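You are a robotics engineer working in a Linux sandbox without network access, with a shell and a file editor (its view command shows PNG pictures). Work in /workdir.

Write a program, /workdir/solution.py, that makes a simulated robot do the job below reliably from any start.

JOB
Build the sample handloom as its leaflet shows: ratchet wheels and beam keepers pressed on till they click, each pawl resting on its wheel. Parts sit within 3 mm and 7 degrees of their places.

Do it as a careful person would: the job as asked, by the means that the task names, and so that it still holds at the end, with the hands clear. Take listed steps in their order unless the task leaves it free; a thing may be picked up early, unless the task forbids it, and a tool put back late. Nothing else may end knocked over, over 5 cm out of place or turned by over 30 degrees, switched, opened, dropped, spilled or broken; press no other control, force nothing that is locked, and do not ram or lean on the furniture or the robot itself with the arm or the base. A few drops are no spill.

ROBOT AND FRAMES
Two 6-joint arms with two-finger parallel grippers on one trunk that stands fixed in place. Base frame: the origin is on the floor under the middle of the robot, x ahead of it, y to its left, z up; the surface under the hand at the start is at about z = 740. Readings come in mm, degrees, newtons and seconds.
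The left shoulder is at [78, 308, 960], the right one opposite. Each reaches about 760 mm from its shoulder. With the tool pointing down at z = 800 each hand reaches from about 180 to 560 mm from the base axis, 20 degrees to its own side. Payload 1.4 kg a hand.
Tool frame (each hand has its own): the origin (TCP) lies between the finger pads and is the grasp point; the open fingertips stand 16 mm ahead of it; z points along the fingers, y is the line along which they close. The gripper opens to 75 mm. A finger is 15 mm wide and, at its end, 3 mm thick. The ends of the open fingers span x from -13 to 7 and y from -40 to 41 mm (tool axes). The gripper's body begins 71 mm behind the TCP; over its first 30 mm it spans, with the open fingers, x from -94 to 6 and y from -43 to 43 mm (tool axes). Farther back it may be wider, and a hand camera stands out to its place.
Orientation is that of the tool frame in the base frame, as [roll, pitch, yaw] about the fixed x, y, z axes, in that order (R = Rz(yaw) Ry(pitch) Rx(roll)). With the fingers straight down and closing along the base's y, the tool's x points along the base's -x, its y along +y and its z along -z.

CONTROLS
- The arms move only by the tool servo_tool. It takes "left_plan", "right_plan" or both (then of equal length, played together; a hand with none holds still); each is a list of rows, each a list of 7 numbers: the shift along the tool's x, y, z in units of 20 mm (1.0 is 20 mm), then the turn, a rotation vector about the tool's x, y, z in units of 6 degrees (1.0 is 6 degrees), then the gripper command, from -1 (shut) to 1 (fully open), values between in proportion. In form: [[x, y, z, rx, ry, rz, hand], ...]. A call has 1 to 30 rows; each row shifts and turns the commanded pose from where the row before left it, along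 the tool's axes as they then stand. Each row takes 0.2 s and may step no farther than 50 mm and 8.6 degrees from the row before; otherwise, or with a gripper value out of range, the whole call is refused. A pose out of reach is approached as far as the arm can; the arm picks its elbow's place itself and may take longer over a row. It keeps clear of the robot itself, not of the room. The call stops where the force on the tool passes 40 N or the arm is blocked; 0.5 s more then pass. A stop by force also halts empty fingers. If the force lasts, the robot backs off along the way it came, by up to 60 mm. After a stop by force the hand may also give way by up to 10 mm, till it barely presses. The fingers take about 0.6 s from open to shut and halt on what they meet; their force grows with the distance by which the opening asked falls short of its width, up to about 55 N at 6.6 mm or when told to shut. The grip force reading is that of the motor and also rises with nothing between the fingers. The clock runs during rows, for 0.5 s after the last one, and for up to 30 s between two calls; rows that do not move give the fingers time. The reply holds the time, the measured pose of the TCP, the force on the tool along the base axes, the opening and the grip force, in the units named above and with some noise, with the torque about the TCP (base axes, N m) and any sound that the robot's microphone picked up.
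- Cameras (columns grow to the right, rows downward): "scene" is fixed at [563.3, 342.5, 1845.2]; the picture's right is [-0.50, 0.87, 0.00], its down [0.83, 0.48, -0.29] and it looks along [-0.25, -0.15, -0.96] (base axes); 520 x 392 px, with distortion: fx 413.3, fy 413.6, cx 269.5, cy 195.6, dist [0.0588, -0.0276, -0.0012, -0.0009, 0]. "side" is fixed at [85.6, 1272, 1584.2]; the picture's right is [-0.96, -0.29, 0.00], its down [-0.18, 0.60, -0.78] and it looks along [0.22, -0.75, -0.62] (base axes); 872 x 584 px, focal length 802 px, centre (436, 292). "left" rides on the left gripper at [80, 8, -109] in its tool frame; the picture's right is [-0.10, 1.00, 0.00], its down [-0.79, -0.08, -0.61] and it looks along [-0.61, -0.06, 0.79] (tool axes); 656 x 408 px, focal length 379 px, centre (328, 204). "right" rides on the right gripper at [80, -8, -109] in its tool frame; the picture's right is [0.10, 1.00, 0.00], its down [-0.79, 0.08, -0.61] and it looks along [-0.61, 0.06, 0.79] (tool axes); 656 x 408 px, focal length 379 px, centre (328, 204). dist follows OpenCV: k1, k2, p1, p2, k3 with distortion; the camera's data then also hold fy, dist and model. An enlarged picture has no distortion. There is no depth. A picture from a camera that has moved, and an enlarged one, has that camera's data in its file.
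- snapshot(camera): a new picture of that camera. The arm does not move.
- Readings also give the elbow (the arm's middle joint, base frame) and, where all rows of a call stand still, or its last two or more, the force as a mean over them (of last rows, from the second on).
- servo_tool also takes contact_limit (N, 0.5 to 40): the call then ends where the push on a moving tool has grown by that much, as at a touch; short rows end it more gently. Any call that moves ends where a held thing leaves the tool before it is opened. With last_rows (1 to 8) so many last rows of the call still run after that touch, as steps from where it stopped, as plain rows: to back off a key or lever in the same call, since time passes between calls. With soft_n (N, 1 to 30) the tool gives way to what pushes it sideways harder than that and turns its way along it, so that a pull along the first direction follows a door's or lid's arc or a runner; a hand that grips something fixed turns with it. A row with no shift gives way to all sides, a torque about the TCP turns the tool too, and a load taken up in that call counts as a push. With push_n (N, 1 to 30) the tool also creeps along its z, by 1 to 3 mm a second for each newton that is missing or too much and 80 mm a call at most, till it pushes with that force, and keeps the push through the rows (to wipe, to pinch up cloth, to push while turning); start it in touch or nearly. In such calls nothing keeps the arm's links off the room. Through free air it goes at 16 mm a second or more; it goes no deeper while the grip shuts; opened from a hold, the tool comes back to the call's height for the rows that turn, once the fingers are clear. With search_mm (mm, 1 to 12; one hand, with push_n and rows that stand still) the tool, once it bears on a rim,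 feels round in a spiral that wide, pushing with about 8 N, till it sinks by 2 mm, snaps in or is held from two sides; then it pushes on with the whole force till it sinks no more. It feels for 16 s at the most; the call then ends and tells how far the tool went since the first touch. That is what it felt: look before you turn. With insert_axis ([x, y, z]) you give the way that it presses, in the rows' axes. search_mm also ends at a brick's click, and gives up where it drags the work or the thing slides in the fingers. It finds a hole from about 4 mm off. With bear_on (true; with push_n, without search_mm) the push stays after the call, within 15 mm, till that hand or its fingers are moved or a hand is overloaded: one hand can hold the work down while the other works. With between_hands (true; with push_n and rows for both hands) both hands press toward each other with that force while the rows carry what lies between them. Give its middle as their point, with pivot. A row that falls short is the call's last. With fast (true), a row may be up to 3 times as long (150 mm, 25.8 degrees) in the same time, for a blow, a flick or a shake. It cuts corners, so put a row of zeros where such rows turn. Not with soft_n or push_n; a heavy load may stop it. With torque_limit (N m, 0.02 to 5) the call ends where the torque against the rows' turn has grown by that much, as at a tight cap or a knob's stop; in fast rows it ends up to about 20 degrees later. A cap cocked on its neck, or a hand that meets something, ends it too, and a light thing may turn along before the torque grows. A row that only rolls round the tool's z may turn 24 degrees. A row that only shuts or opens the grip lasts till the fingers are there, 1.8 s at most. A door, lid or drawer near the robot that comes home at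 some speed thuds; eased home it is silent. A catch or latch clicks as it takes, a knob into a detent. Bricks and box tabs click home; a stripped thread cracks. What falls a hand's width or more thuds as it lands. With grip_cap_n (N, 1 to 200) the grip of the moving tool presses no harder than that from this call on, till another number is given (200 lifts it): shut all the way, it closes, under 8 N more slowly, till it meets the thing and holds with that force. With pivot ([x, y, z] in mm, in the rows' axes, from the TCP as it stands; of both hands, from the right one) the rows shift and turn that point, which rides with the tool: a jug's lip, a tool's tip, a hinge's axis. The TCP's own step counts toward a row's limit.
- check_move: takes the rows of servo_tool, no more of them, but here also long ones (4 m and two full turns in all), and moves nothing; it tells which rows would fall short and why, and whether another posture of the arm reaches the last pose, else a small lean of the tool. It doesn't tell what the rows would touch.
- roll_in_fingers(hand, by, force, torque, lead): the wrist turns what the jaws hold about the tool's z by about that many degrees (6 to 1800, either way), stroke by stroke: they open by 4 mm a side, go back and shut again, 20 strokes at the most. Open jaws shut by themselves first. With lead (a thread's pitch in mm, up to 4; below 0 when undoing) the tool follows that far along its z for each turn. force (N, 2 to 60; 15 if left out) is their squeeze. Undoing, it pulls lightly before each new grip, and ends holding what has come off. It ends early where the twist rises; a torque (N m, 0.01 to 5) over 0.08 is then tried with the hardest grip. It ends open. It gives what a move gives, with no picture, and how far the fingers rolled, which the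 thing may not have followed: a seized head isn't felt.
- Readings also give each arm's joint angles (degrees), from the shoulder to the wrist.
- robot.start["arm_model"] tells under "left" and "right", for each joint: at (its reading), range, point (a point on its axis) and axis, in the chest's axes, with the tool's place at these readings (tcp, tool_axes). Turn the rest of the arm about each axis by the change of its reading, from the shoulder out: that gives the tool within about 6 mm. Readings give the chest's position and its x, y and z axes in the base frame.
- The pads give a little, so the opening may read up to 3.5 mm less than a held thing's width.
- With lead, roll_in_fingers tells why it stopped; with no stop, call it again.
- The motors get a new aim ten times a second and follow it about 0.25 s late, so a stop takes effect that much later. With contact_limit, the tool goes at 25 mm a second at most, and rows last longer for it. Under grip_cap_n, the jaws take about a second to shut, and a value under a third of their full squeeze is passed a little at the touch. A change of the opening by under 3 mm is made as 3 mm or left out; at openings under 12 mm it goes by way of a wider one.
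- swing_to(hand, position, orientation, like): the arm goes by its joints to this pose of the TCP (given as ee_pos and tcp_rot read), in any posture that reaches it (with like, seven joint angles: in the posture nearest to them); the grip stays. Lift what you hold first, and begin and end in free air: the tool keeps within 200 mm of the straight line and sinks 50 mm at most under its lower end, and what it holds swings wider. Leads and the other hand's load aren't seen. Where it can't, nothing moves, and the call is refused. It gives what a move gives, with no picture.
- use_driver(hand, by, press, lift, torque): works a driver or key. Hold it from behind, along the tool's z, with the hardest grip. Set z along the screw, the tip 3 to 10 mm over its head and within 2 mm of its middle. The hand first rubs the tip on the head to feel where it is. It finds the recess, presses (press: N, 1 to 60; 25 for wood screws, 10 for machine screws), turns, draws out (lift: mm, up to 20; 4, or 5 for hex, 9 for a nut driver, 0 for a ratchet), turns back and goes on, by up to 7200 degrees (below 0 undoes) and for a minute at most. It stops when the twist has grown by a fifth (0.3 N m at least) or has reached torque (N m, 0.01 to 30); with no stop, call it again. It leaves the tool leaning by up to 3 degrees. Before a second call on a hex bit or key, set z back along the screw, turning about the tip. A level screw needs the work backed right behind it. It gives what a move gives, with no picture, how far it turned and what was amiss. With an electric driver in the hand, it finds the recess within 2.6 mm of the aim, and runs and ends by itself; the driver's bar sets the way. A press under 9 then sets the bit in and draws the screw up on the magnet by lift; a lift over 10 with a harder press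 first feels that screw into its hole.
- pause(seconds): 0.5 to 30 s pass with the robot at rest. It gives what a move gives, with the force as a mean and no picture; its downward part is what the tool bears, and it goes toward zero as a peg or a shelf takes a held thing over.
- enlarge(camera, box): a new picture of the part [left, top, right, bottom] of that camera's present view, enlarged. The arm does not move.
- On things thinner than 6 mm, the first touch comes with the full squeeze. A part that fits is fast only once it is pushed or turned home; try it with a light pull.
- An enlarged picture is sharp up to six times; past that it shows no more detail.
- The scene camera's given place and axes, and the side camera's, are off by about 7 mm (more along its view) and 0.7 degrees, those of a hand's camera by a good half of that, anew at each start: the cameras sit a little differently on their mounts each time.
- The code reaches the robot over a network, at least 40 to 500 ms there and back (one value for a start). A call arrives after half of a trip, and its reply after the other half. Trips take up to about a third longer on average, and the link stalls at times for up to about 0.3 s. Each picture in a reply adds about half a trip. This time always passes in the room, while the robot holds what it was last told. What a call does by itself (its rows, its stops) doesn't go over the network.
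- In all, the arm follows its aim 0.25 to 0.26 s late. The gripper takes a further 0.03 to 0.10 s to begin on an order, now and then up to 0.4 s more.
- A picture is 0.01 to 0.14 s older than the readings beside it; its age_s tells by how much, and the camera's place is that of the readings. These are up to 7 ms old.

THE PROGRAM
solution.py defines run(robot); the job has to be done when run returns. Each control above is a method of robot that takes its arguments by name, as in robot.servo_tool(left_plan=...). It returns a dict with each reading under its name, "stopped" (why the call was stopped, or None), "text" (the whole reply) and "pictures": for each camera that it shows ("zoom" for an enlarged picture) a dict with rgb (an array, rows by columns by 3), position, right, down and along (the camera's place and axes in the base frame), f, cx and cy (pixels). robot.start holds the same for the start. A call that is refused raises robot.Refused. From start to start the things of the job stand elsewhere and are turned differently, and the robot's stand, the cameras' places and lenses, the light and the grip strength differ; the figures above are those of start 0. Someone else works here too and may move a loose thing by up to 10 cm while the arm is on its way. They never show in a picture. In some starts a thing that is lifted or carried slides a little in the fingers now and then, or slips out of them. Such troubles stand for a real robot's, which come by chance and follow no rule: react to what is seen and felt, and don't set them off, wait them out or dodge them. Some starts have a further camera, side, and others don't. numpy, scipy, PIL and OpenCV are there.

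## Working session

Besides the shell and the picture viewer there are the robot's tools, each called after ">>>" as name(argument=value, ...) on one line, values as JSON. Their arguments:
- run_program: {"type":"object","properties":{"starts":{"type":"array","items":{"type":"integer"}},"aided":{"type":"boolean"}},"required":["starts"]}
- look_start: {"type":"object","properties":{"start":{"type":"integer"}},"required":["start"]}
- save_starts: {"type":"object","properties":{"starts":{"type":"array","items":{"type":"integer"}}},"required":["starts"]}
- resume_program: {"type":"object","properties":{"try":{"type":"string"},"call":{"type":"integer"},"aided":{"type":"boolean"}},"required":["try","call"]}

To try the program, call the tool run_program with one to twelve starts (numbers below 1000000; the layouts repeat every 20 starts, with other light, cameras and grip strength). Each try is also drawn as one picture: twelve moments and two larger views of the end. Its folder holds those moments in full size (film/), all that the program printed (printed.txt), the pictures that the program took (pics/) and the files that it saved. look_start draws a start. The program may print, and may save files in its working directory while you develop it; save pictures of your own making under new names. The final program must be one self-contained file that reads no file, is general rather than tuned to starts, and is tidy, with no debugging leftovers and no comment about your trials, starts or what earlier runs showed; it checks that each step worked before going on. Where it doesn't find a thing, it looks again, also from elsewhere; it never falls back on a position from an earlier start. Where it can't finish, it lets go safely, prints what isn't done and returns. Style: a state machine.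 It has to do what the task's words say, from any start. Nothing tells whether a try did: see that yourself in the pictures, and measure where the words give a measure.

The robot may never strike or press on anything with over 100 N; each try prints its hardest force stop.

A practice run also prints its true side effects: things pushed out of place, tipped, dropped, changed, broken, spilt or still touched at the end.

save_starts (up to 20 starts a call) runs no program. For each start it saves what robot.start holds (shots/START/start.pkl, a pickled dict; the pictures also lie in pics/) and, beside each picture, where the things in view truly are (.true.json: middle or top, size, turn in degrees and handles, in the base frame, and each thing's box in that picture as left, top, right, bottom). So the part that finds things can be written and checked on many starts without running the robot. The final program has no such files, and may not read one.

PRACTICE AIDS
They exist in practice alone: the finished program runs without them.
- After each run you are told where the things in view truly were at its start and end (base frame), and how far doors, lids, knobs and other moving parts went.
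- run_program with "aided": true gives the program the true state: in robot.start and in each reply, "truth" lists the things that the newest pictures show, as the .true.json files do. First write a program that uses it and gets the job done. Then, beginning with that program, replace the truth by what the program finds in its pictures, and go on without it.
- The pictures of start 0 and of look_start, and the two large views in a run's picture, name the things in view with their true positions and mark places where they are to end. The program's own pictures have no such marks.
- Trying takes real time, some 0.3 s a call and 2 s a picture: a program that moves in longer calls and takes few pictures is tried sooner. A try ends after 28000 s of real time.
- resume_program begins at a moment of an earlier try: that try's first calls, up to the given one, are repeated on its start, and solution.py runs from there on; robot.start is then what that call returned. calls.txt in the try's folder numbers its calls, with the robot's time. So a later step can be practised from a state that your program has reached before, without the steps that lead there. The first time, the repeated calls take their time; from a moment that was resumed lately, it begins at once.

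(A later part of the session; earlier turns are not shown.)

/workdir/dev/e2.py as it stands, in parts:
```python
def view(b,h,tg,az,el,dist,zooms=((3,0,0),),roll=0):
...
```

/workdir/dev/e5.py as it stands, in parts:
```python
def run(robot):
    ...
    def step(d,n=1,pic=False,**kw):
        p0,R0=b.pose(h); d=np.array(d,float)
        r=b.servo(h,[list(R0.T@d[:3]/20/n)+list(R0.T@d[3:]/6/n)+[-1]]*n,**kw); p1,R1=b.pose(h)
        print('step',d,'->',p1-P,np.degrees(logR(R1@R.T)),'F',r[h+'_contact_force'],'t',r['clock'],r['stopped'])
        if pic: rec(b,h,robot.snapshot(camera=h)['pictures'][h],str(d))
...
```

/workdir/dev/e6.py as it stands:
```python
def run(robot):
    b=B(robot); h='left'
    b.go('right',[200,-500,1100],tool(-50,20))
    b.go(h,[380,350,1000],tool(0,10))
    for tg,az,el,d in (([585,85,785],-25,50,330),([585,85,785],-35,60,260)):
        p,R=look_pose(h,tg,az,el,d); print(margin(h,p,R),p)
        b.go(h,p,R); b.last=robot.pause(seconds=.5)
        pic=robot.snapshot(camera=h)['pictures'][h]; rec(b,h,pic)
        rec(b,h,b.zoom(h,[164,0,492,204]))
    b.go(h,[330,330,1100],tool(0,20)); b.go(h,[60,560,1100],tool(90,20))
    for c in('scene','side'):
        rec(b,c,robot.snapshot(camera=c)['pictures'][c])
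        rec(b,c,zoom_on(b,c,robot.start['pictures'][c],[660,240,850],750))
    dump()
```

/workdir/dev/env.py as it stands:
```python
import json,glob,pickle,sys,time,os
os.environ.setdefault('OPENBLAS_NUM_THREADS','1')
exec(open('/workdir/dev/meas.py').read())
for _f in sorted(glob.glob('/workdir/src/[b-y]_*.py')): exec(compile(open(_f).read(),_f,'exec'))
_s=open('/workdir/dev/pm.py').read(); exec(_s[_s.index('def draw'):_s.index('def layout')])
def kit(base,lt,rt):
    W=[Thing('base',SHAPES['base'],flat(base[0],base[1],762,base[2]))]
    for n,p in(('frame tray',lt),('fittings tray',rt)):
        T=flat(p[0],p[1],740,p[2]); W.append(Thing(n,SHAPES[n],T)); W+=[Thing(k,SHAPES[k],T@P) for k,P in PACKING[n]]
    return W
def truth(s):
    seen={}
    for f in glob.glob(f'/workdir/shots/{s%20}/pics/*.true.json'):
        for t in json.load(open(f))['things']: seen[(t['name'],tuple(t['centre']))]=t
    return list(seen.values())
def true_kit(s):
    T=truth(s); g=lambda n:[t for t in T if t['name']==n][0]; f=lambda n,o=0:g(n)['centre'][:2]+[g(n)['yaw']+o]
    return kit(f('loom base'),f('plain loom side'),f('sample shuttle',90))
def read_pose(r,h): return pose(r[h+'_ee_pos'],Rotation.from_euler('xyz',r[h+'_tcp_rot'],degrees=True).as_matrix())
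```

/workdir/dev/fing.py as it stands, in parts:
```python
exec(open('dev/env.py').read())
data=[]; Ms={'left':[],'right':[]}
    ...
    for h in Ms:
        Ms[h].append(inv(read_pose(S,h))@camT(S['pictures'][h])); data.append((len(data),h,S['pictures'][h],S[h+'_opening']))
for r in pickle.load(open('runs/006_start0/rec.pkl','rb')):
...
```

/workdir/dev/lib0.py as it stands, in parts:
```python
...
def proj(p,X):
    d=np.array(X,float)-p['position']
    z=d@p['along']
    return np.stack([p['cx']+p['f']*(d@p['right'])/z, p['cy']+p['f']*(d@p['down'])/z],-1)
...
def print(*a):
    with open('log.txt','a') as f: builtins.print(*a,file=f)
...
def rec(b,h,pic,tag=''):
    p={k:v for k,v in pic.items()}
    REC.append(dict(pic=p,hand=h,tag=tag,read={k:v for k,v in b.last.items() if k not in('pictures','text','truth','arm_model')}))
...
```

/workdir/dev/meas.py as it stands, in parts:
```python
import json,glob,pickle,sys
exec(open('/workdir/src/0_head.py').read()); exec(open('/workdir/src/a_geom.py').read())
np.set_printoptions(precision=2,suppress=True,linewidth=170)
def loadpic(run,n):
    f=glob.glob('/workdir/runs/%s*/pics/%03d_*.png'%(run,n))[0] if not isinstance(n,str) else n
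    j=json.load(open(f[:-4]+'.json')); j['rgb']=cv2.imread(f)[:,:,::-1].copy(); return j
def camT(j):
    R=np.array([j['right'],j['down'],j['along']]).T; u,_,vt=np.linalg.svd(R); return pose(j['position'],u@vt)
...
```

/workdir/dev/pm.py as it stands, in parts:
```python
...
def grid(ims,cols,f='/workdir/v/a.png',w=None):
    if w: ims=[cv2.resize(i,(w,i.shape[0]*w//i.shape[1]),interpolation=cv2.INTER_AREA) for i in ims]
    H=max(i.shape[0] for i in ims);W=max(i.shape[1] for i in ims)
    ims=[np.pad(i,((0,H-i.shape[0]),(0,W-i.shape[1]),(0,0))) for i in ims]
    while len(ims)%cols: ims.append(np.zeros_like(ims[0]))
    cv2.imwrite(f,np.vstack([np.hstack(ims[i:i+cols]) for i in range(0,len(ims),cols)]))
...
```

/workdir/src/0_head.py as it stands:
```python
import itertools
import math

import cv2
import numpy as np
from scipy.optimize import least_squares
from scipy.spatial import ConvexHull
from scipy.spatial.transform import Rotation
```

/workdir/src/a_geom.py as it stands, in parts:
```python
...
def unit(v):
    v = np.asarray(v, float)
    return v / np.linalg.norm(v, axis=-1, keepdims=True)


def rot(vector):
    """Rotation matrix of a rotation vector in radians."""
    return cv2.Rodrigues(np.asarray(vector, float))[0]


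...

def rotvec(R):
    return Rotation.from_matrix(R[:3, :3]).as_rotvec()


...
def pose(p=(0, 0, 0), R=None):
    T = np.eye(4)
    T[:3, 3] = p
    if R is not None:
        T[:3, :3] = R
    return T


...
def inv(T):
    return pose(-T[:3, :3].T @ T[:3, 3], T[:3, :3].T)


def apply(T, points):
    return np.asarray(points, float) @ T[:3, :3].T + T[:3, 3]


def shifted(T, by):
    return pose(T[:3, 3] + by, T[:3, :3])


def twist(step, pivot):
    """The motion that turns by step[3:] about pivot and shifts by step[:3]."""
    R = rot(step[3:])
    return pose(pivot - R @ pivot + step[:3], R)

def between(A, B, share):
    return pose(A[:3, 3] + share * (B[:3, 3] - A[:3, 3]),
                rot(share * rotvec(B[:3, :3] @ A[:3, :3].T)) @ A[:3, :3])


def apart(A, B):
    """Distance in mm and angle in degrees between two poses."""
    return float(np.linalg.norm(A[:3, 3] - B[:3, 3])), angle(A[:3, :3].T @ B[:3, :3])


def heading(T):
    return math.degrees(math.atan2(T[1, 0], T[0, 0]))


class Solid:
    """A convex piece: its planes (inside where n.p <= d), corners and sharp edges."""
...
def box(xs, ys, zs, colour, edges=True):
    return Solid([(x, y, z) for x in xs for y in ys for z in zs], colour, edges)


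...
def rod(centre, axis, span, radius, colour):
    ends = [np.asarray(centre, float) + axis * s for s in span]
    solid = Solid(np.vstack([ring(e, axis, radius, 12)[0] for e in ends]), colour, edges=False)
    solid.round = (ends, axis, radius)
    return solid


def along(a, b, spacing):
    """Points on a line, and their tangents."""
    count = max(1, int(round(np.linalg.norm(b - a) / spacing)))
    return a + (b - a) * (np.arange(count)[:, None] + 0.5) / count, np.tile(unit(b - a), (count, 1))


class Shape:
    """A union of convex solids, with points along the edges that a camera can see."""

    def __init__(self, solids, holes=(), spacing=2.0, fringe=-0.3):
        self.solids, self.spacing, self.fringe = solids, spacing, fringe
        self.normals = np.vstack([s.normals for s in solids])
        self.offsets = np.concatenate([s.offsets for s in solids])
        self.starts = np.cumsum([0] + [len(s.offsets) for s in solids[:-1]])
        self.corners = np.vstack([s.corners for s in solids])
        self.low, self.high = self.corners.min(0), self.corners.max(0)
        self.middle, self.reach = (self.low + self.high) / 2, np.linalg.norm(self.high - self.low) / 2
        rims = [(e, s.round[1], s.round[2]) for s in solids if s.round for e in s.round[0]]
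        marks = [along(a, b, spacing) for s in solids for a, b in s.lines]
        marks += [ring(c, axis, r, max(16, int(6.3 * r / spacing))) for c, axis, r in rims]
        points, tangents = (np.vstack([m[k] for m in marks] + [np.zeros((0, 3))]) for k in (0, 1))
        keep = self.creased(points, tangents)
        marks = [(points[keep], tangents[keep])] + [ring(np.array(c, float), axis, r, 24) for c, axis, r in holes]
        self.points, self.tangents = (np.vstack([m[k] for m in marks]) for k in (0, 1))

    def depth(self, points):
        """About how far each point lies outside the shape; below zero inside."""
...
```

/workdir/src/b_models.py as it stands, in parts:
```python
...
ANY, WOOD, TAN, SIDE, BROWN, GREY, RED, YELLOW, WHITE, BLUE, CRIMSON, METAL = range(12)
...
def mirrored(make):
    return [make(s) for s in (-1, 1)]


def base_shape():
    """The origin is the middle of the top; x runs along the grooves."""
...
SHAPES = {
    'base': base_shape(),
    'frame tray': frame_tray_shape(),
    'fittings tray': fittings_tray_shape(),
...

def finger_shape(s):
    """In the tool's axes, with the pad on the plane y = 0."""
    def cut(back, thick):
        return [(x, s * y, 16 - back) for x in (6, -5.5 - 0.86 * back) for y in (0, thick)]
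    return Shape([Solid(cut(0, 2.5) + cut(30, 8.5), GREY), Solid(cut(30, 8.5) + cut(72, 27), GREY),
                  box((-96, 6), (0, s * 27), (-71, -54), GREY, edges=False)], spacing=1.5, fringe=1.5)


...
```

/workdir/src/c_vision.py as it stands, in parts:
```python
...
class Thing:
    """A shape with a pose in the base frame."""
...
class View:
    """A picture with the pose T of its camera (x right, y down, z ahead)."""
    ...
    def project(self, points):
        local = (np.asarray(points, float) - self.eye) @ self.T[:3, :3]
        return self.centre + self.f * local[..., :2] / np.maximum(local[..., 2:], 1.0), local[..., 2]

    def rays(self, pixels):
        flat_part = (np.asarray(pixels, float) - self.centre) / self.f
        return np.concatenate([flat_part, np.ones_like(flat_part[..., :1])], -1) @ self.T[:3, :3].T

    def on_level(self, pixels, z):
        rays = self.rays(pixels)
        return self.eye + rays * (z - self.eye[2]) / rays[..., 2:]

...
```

View /workdir/v/a.png

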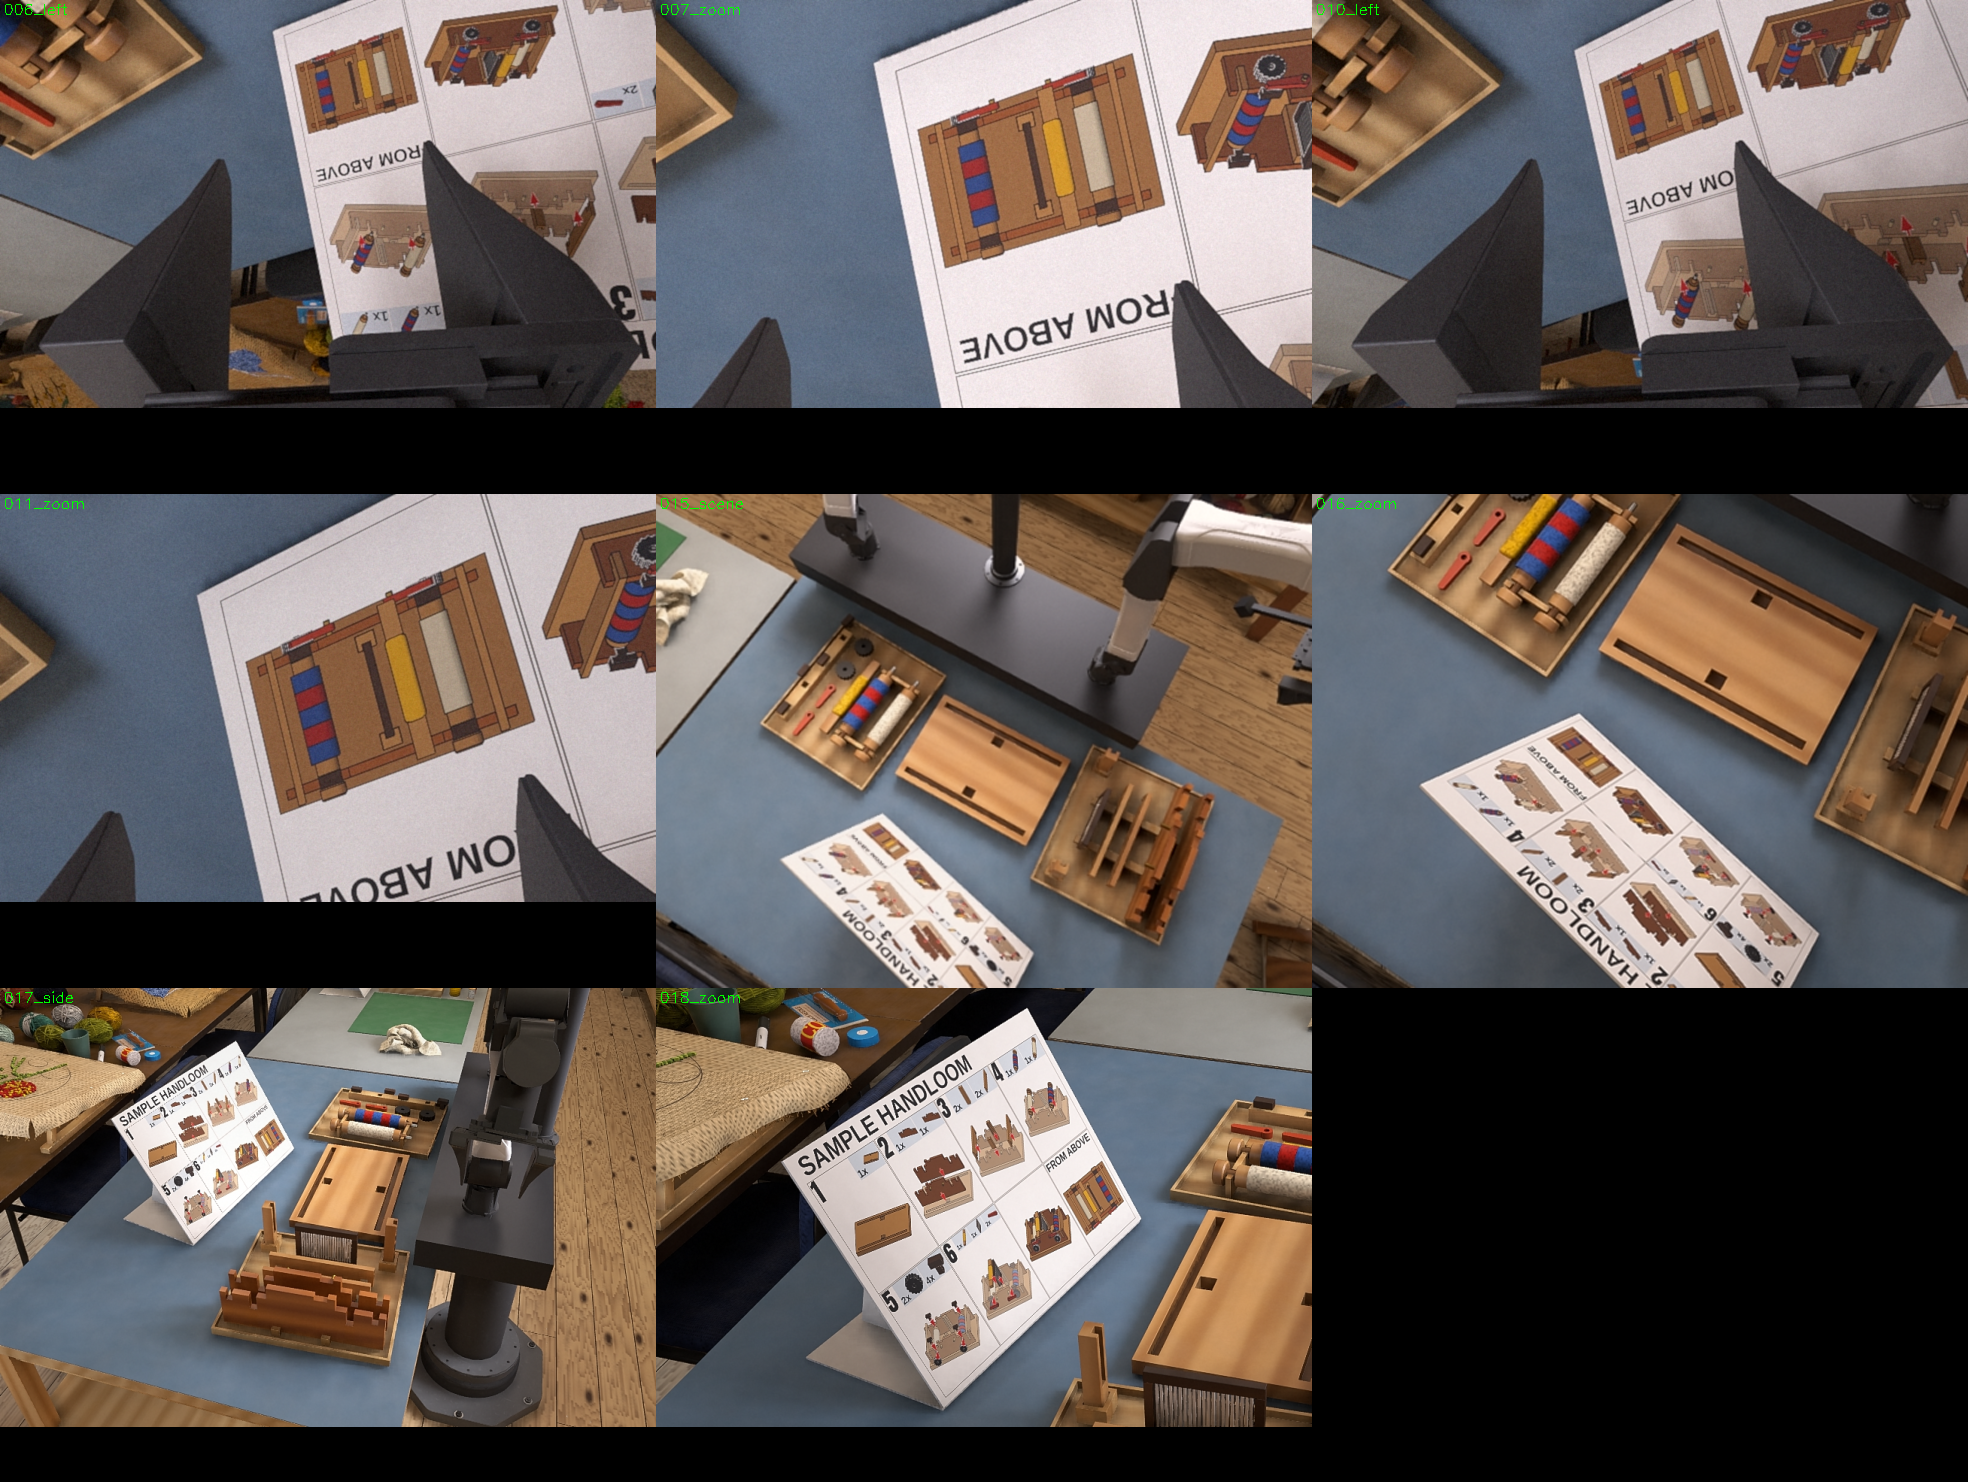

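```bash
cd /workdir; cat > dev/t.py <<'EOF'
exec(open('dev/env.py').read())
im=cv2.imread('runs/008_start0/pics/011_zoom.png')
s=5.5
src=np.float32([(246,165.5),(485.5,58.5),(535,226),(281,319.5)]); dst=np.float32([(160,-105),(-160,-105),(-160,105),(160,105)])
o=cv2.warpPerspective(im,cv2.getPerspectiveTransform(src,(dst*[1,-1]+[170,125]).astype(np.float32)*s),(int(340*s),int(250*s)),flags=cv2.INTER_CUBIC)
for y in range(-115,116,5):
    if abs(y)>70: cv2.line(o,(0,int((125-y)*s)),(40,int((125-y)*s)),(0,255,0),1); cv2.putText(o,str(y),(42,int((125-y)*s)+4),0,.45,(0,100,0),1); cv2.line(o,(900,int((125-y)*s)),(960,int((125-y)*s)),(0,255,0),1)
for x in range(-160,161,10): cv2.line(o,(int((x+170)*s),1340),(int((x+170)*s),1375),(0,155,0),1); cv2.putText(o,str(x),(int((x+170)*s),1370),0,.4,(0,100,0),1)
cv2.imwrite('v/a.png',o)
a=loadpic('008',18); b=loadpic('008',16); va=View(a,camT(a)); vb=View(b,camT(b))
def tri(p,q):
    A=np.zeros((3,3));B=np.zeros(3)
    for v,u in((va,np.array(p)*872/656),(vb,np.array(q)*520/656)):
        r=unit(v.rays(u)); P=np.eye(3)-np.outer(r,r); A+=P;B+=P@v.eye
    return np.linalg.solve(A,B)
TR=tri((372,21),(108,291)); BR=tri((486,233),(268,219)); BL=tri((288,421),(507,443)); print(TR,BR,BL,np.linalg.norm(BL-BR),np.linalg.norm(TR-BR))
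u=unit(BL-BR); d=TR-BR; print(d@u, np.linalg.norm(d[:2]),d[2]); print(va.on_level(np.array([151,370])*872/656,740),va.on_level(np.array([288,421])*872/656,745))
EOF
python3 dev/t.py
```

```text
[682.09  20.99 997.29] [535.1   50.53 738.69] [616.53 459.19 742.14] 416.707477045023 298.9075170774481
1.898071999400664 149.91994387155466 258.59179065653814
[804.16 424.74 740.  ] [616.56 462.71 745.  ]
```

View /workdir/v/a.png

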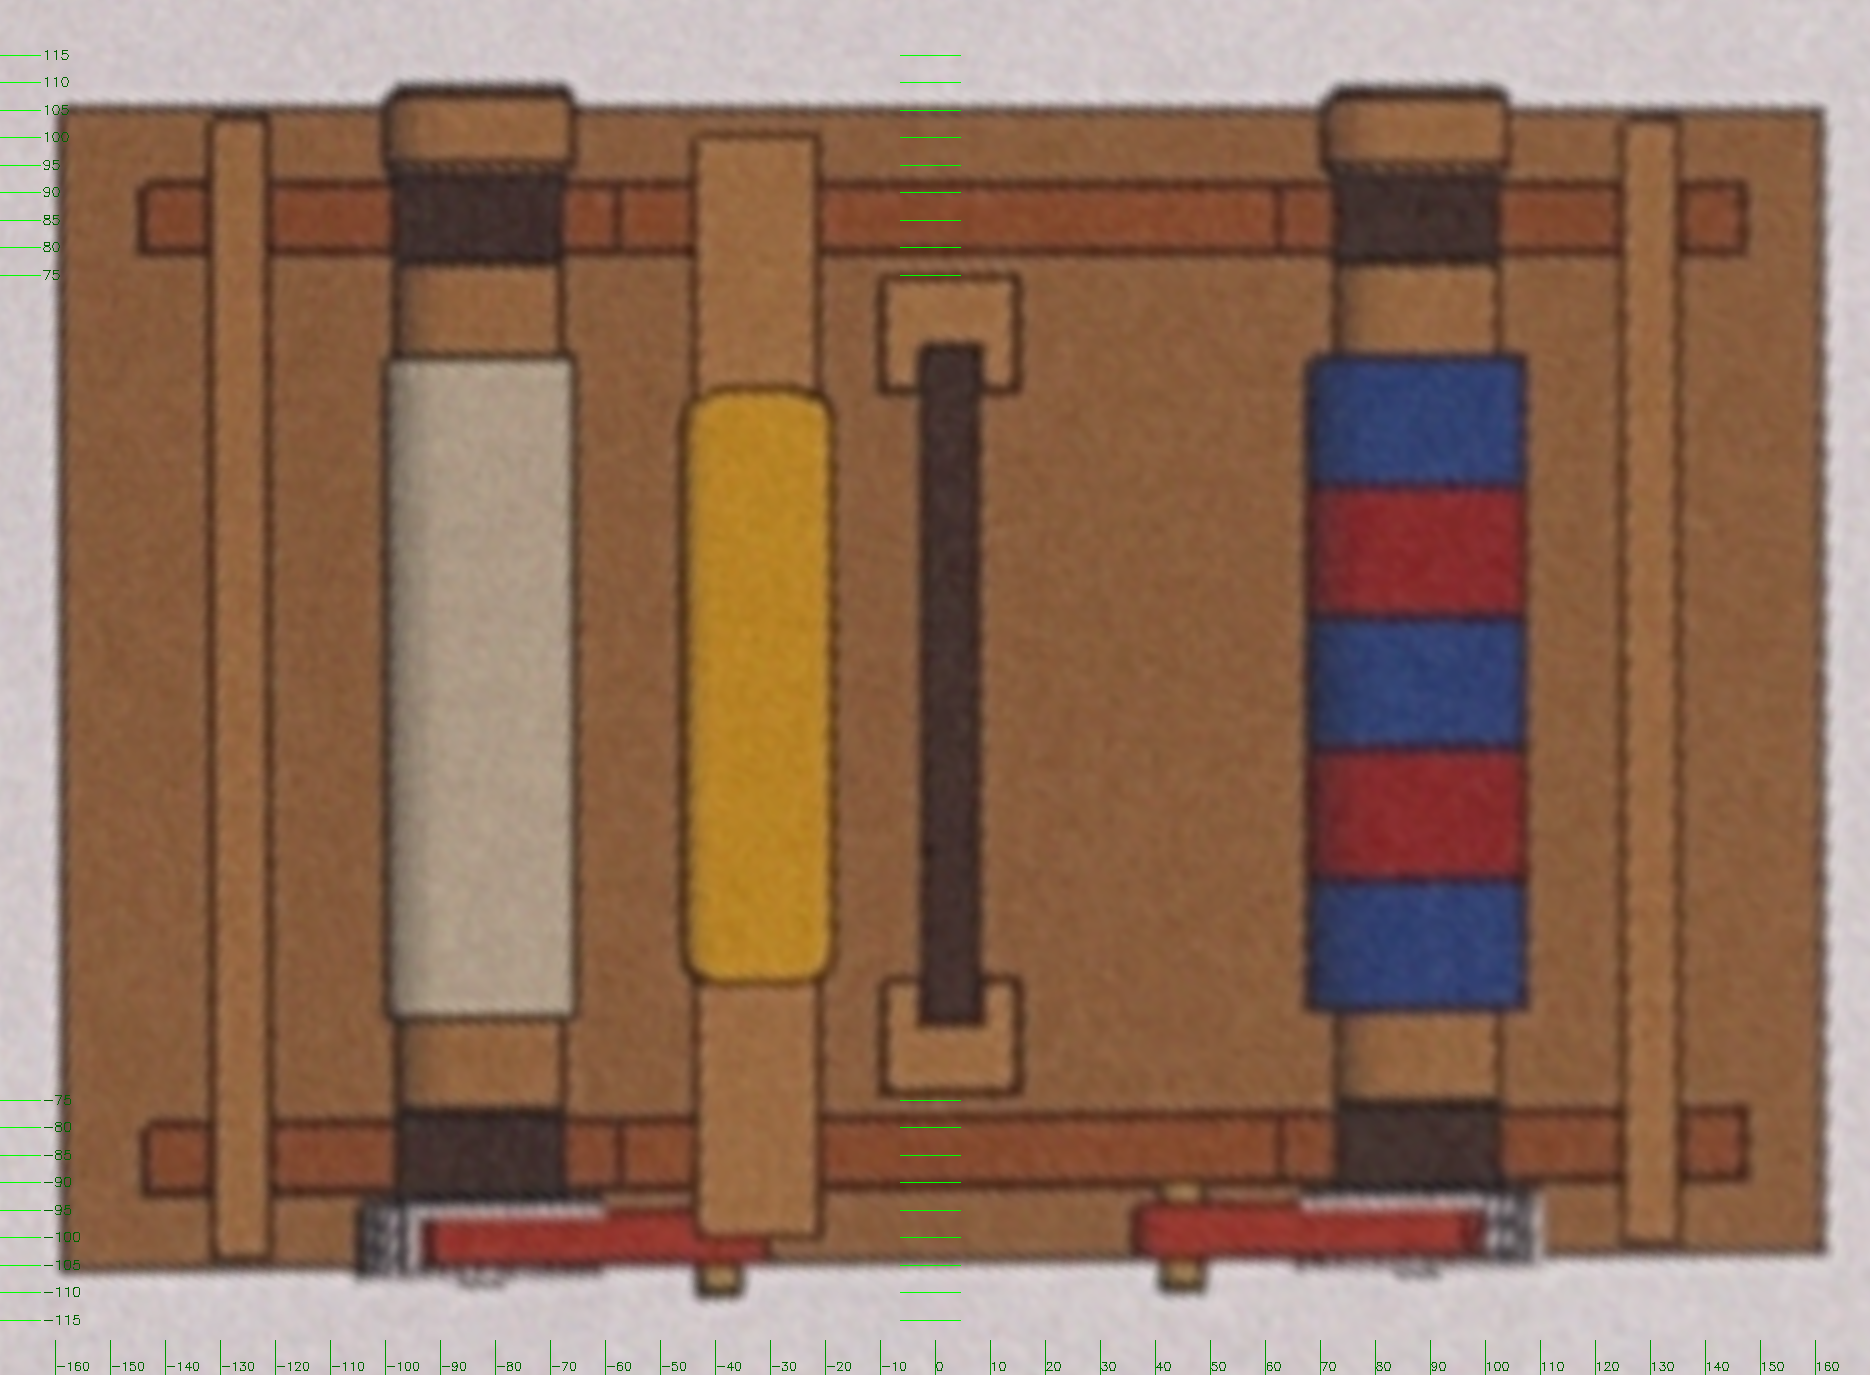

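```bash
cd /workdir
python3 - <<'EOF'
import re
s=open('src/a_geom.py').read()
s=s.replace('''def rotvec(R):
    return Rotation.from_matrix(R[:3, :3]).as_rotvec()
''','''def turns(axis, degrees):
    """Rotation matrices about one axis, for many angles."""
    K, a = np.cross(np.eye(3), axis), np.radians(degrees)[..., None, None]
    return np.eye(3) + np.sin(a) * K + (1 - np.cos(a)) * (K @ K)


def rotvec(R):
    return Rotation.from_matrix(R[..., :3, :3]).as_rotvec()
''')
s=s.replace('''def apply(T, points):
    return np.asarray(points, float) @ T[:3, :3].T + T[:3, 3]


def shifted(T, by):
    return pose(T[:3, 3] + by, T[:3, :3])
''','''def apply(T, points):
    """Points as carried by a pose, or by each of a stack of poses."""
    moved = np.asarray(points, float) @ np.swapaxes(T[..., :3, :3], -1, -2)
    return moved + (T[:3, 3] if T.ndim == 2 else T[:, None, :3, 3])


def shifted(T, by):
    moved = T.copy()
    moved[..., :3, 3] += by
    return moved
''')
s=s.replace('''def between(A, B, share):''','''def untwist(T, pivot):
    return np.r_[apply(T, pivot) - pivot, rotvec(T)]


def between(A, B, share):''')
s=s.replace('''def heading(T):''','''def line(A, B, step, degrees=3.0):
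    """Poses on the straight way from A to B, without A."""
    distance, turned = apart(A, B)
    count = max(1, math.ceil(distance / step), math.ceil(turned / degrees))
    return np.array([between(A, B, (k + 1) / count) for k in range(count)])


def heading(T):''')
s=s.replace('''    """A union of convex solids, with points along the edges that a camera can see."""

    def __init__(self, solids, holes=(), spacing=2.0, fringe=-0.3):
        self.solids, self.spacing, self.fringe = solids, spacing, fringe
''','''    """A union of convex solids, with points along the edges that a camera can see.

    holes and lines add edges, fringe is the doubtful zone round it in a picture, and berth the room
    that anything else must leave it."""

    def __init__(self, solids, holes=(), lines=(), spacing=2.0, fringe=-0.3, berth=0.0):
        self.solids, self.spacing, self.fringe, self.berth = solids, spacing, fringe, berth
''')
s=s.replace('''        self.points, self.tangents = (np.vstack([m[k] for m in marks]) for k in (0, 1))

''','''        marks += [along(np.array(a), np.array(b), spacing) for a, b in lines]
        self.points, self.tangents = (np.vstack([m[k] for m in marks]) for k in (0, 1))

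    @functools.cached_property
    def probes(self):
        """Its corners and points spread between them, to feel for collisions with."""
        spread = []
        for solid in self.solids:
            spacing = np.clip(np.linalg.norm(np.ptp(solid.corners, axis=0)) / 7, 5, 30)
            points = np.vstack([solid.corners] + [along(a, b, spacing)[0]
                                                  for a, b in itertools.combinations(solid.corners, 2)])
            first = np.unique(points // spacing, axis=0, return_index=True)[1]
            spread.append(points[np.union1d(first, np.arange(8 * (len(solid.corners) == 8)))])
        return np.vstack(spread)

''')
open('src/a_geom.py','w').write(s)
s=open('src/0_head.py').read()
open('src/0_head.py','w').write('import functools\n'+s)

s=open('src/b_models.py').read()
s=s[:s.index('def finger_shape')]
s=s.replace('''    'base': base_shape(),
''','''    'table': Shape([box((-200, 1200), (-900, 1200), (-30, 0), ANY, edges=False)]),
    'leaflet': Shape([Solid([(x, y, z) for x, z in ((0, 0), (150, 258), (190, 0)) for y in (-210, 210)], ANY)],
                     spacing=6, berth=12),
    'base': base_shape(),
''')
s=s.replace("for a, b in","for a, b in")
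open('src/b_models.py','w').write(s.rstrip()+'\n\n\n')
EOF
cat > src/d_arm.py <<'EOF'
# ---------------------------------------------------------------- the arms

OPEN = 75.0
TIP = np.array([0, 0, 16.0])
WRIST = np.array([-44, 0, -166.3])
DOWN = np.diag([-1.0, 1, -1])
UPPER_ARM, FOREARM, WRIST_DROP = np.array([0, 0, 264.0]), np.array([-60, 0, 245.0]), np.array([0, 0, 74.0])
LOWEST, HIGHEST = np.array([-120, -85, 22, -87, -85, -116]), np.array([120, 115, 170, 87, 85, 116])


def finger_shape(s):
    """In the tool's axes, with the pad on the plane y = 0."""
    def cut(back, thick):
        return [(x, s * y, 15.8 - back) for x in (6.1, -5.5 - 0.84 * back) for y in (0.04 * back - 0.4, thick)]
    cuts = [cut(0, 2.3), cut(28, 7.0), cut(52, 17.1), cut(72, 25.6)]
    lines = [(cuts[0][0], cuts[0][1]), (cuts[0][1], cuts[1][1]), (cuts[1][1], cuts[2][1]), (cut(8, 0)[2], cuts[2][2])]
    solids = [Solid(a + b, GREY, edges=False) for a, b in ((cuts[0], cuts[1]), (cuts[1], cuts[3]))]
    return Shape(solids + [box((-94, 6), (0, s * 26), (-71, -54), GREY, edges=False)],
                 lines=lines, spacing=1.5, fringe=1.0)


def robot_shape(solids, berth=8.0):
    return Shape(solids, fringe=4.0, berth=berth, spacing=6)


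FINGERS = mirrored(finger_shape)
PALM = robot_shape([box((-94, 6), (-43, 43), (-101, -60), ANY, edges=False)], berth=3.0)
HAND = robot_shape([rod((-44, 0, 0), Z, (-195, -101), 34, ANY), box((-110, -70), (-22, 22), (-150, -101), ANY),
                    box((-10, 100), (-12, 12), (-150, -135), ANY), box((70, 105), (-24, 24), (-140, -112), ANY)])
LINKS = [robot_shape([rod((0, 0, 0), Z, (0, 300), 38, ANY)]),
         robot_shape([rod((-45, 0, 0), Z, (-35, 275), 45, ANY)]),
         robot_shape([box((-45, 45), (-42, 42), (-100, 30), ANY)])]
TRUNK = Shape([box((-70, 160), (-440, 440), (810, 860), ANY)], spacing=8, berth=5.0)
SHOULDERS = robot_shape([rod((-15, 0, 0), Z, (860, 1500), 30, ANY)]
                        + mirrored(lambda s: rod((65, s * 300, 0), Z, (860, 1000), 55, ANY)))


def frames(q):
    """For rows of joint angles: the poses of upper arm, forearm, wrist and tool, from the arm's foot."""
    T = np.tile(np.eye(4), (4, len(q), 1, 1))
    swing = turns(Z, q[:, 0])
    R = [swing @ turns(Y, pitch) for pitch in (q[:, 1], q[:, 1:3].sum(1), q[:, 1:4].sum(1) - 180)]
    T[:, :, :3, :3] = R + [R[2] @ turns(X, q[:, 4]) @ turns(Z, q[:, 5]) @ DOWN]
    T[0, :, :3, 3] = swing @ (20 * X)
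    for k, reach in enumerate((R[0] @ UPPER_ARM, R[1] @ FOREARM, -R[2] @ WRIST_DROP - T[3, :, :3, :3] @ WRIST)):
        T[k + 1, :, :3, 3] = T[k, :, :3, 3] + reach
    return T


def angles(T):
    """Joint angles for a stack of tool poses given from the arm's foot; nan where out of reach."""
    wrist = T[:, :3, 3] + T[:, :3, :3] @ WRIST
    swing = np.degrees(np.arctan2(wrist[:, 1], wrist[:, 0]))
    R = turns(Z, -swing) @ T[:, :3, :3] @ DOWN
    pitch, roll, spin = np.arctan2(R[:, 0, 2], R[:, 2, 2]), np.arcsin(-R[:, 1, 2].clip(-1, 1)), np.arctan2(*R[:, 1, :2].T)
    out = np.hypot(wrist[:, 0], wrist[:, 1]) - 20 + WRIST_DROP[2] * np.sin(pitch)
    up = wrist[:, 2] + WRIST_DROP[2] * np.cos(pitch)
    a, b = UPPER_ARM[2], np.linalg.norm(FOREARM)
    cosine = (out ** 2 + up ** 2 - a * a - b * b) / (2 * a * b)
    bend = np.arccos(np.where(np.abs(cosine) < 1, cosine, np.nan))
    shoulder = np.arctan2(out, up) - np.arctan2(b * np.sin(bend), a + b * np.cos(bend))
    elbow = bend + math.atan2(-FOREARM[0], FOREARM[2])
    return np.column_stack([swing, np.degrees([shoulder, elbow, pitch + math.pi - shoulder - elbow, roll, spin]).T])


def strain(q):
    """Grows as joints near their stops; inf beyond them."""
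    room = np.nan_to_num(np.minimum(q - LOWEST, HIGHEST - q), nan=-1)
    return np.where(room.min(-1) > 0, (np.maximum(1 - room / 22, 0) ** 2).sum(-1) * 4, np.inf)


def camera_pose(picture):
    u, _, vt = np.linalg.svd(np.array([picture['right'], picture['down'], picture['along']]).T)
    return pose(picture['position'], u @ vt)


class Arm:
    """One arm. All poses are true ones: the readings are put right by what its camera has seen."""

    # Sigmas of the joints' offsets in degrees, and of the foot's shift in mm and its lean in degrees.
    DOUBT = np.array([1.5, 1.5, 1.5, 3, 3, 3, 10, 10, 6, 0.4, 0.4])

    def __init__(self, robot, name):
        self.robot, self.name, self.side = robot, name, 1 if name == 'left' else -1
        self.nominal = pose((60, self.side * 300, 960))
        self.errors, self.spread = np.zeros(11), np.diag(self.DOUBT ** 2)
        self.sightings, self.local = [], np.eye(4)
        self.load, self.grip, self.asked = None, None, OPEN
        self.read(robot.start)
        self.aim = self.q
        self.mount = inv(self.tool) @ camera_pose(robot.start['pictures'][name])

    def read(self, reply):
        self.reply = reply
        R = Rotation.from_euler('xyz', reply[self.name + '_tcp_rot'], degrees=True).as_matrix()
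        self.q = angles((inv(self.nominal) @ pose(reply[self.name + '_ee_pos'], R))[None])[0]
        self.opening = reply[self.name + '_opening']
        self.force = np.array(reply[self.name + '_contact_force'])
        self.carry()

    def carry(self):
        if self.load:
            self.load.T = self.tool @ self.grip

    def foot(self, errors):
        return self.nominal @ pose(errors[6:9], rot(np.radians([errors[9], errors[10], 0])))

    def links(self, q):
        return self.local @ self.foot(self.errors) @ frames(np.atleast_2d(q) + self.errors[:6])

    def joints(self, T):
        """The readings at which the tool stands at a pose, or at each of a stack of poses."""
        q = angles((inv(self.local @ self.foot(self.errors)) @ T).reshape(-1, 4, 4)) - self.errors[:6]
        return q.reshape(T.shape[:-2] + (6,))

    @property
    def tool(self):
        return self.links(self.q)[3, 0]

    @property
    def aimed(self):
        return self.links(self.aim)[3, 0]

    def pieces(self, q, opening):
        """The arm's shapes, each with its poses for the rows of q: fingers first, links last."""
        links = self.links(q)
        fingers = [(shape, links[3] @ pose((0, s * opening / 2, 0))) for shape, s in zip(FINGERS, (-1, 1))]
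        return fingers + [(PALM, links[3]), (HAND, links[3])] + list(zip(LINKS, links))[::-1]

    def body(self, q=None, opening=None):
        pieces = self.pieces(self.q if q is None else q, self.opening if opening is None else opening)
        return [Thing(self.name + ' arm', shape, T[0]) for shape, T in pieces]

    def camera(self, q, errors):
        return self.foot(errors) @ frames(q[None] + errors[:6])[3, 0] @ self.mount

    def camera_doubt(self):
        """A root of the covariance of where the camera is, as a twist about the TCP."""
        here, pivot = inv(self.camera(self.q, self.errors)), self.tool[:3, 3]
        J = np.array([untwist(self.camera(self.q, self.errors + 0.1 * e) @ here, pivot) * 10 for e in np.eye(11)]).T
        return np.linalg.cholesky(J @ self.spread @ J.T + np.diag(np.r_[[1.5] * 3, [0.005] * 3] ** 2))

    def learn(self, seen, covariance):
        """Takes in one more true pose of the camera, and solves for the arm's errors anew."""
        noise = covariance + np.diag(np.r_[[0.8] * 3, [0.003] * 3] ** 2)
        self.sightings.append((self.q, seen, self.tool[:3, 3], np.linalg.inv(np.linalg.cholesky(noise))))

        def misses(errors):
            return np.concatenate([weight @ untwist(T @ inv(self.camera(q, errors)), pivot)
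                                   for q, T, pivot, weight in self.sightings] + [errors / self.DOUBT])
        best = least_squares(misses, self.errors, loss='soft_l1', f_scale=2.0, max_nfev=20)
        self.errors, self.spread = best.x, np.linalg.inv(best.jac.T @ best.jac)

    def play(self, qs, **options):
        """Runs through rows of joint angles. Tells whether it got to the end without a stop."""
        poses = frames(np.vstack([self.aim, qs]))[3]
        steps = np.linalg.inv(poses[:-1]) @ poses[1:]
        rows = np.column_stack([steps[:, :3, 3] / 20, np.degrees(rotvec(steps)) / 6,
                                np.full(len(steps), 2 * self.asked / OPEN - 1)])
        for first in range(0, len(rows), 30):
            self.read(self.robot.servo_tool(**{self.name + '_plan': rows[first:first + 30].tolist()}, **options))
            if self.reply['stopped']:
                self.aim = self.q
                return False
        self.aim = qs[-1]
        return True

    def follow(self, poses, **options):
        qs = self.joints(np.asarray(poses))
        if not np.isfinite(qs).all():
            raise Setback('the way is out of reach')
        return self.play(qs, **options)

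    def slide(self, goal, step=12.0, **options):
        """Moves the aim straight to goal; against something that holds it, the tool stays behind and presses."""
        return self.follow(line(self.aimed, goal, step), **options)

    def settle(self, goal, within=1.0, tries=4):
        """In free air: goes straight to goal, and trims away what the joints' friction leaves."""
        self.slide(goal)
        for _ in range(tries):
            distance, turned = apart(self.tool, goal)
            if distance < within and turned < 0.5 * within:
                break
            self.aim = self.joints(between(goal, self.tool, 0.8))
            self.slide(goal)

    def relax(self):
        """Brings the aim back to where the tool is, so that it no longer presses."""
        self.slide(self.tool, step=5.0)

    def jaws(self, opening, **options):
        self.asked = float(np.clip(opening, 0, OPEN))
        self.play(np.tile(self.aim, (3, 1)), **options)
EOF
```

```text
(no output)
```

```bash
cd /workdir; cat >> dev/env.py <<'EOF'
class FakeRobot:
    def __init__(s,n=0): s.start=pickle.load(open(f'/workdir/shots/{n}/start.pkl','rb'))
def hulls(view,things,im=None,col=(0,255,0),gamma=.6):
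    if im is None: im=np.ascontiguousarray((255*(view.rgb[:,:,::-1]/255)**gamma).astype(np.uint8))
    for t in things:
        for s in t.shape.solids:
            u,d=view.project(apply(t.T,s.corners))
            if d.min()>20: cv2.polylines(im,[(cv2.convexHull(u.astype(np.float32))*4).astype(np.int32)],True,col,1,cv2.LINE_AA,2)
    return im
EOF
cat > dev/t.py <<'EOF'
exec(open('dev/env.py').read())
a=Arm(FakeRobot(),'left'); a.errors=np.array([0.87,-0.34,-0.15,-1.71,-3.32,-2.77,-8.36,2.23,-0.59,0.52,0.04])
print([len(s.probes) for s,_ in a.pieces(a.q,75)], apart(a.links(a.q)[3,0],read_pose(a.reply,'left')), a.joints(a.tool)-a.q)
ims=[]
for r in pickle.load(open('runs/006_start0/rec.pkl','rb')):
    if r['tag']!='gripwide': continue
    a.read(r['read']); v=View(r['pic'],camT(r['pic'])); 
    ims.append(hulls(v,a.body()))
S=a.robot.start; a.read(S); v=View(S['pictures']['side'],camT(S['pictures']['side']))
ims=ims[:5]+[hulls(v,a.body()+[Thing('',TRUNK,np.eye(4)),Thing('',SHOULDERS,np.eye(4))])]
grid(ims,3,w=660)
EOF
python3 dev/t.py
```

```text
[128, 111, 84, 271, 81, 148, 132] (2.6269367878537637, 4.184218213377149) [ 0. -0.  0. -0.  0. -0.]
```

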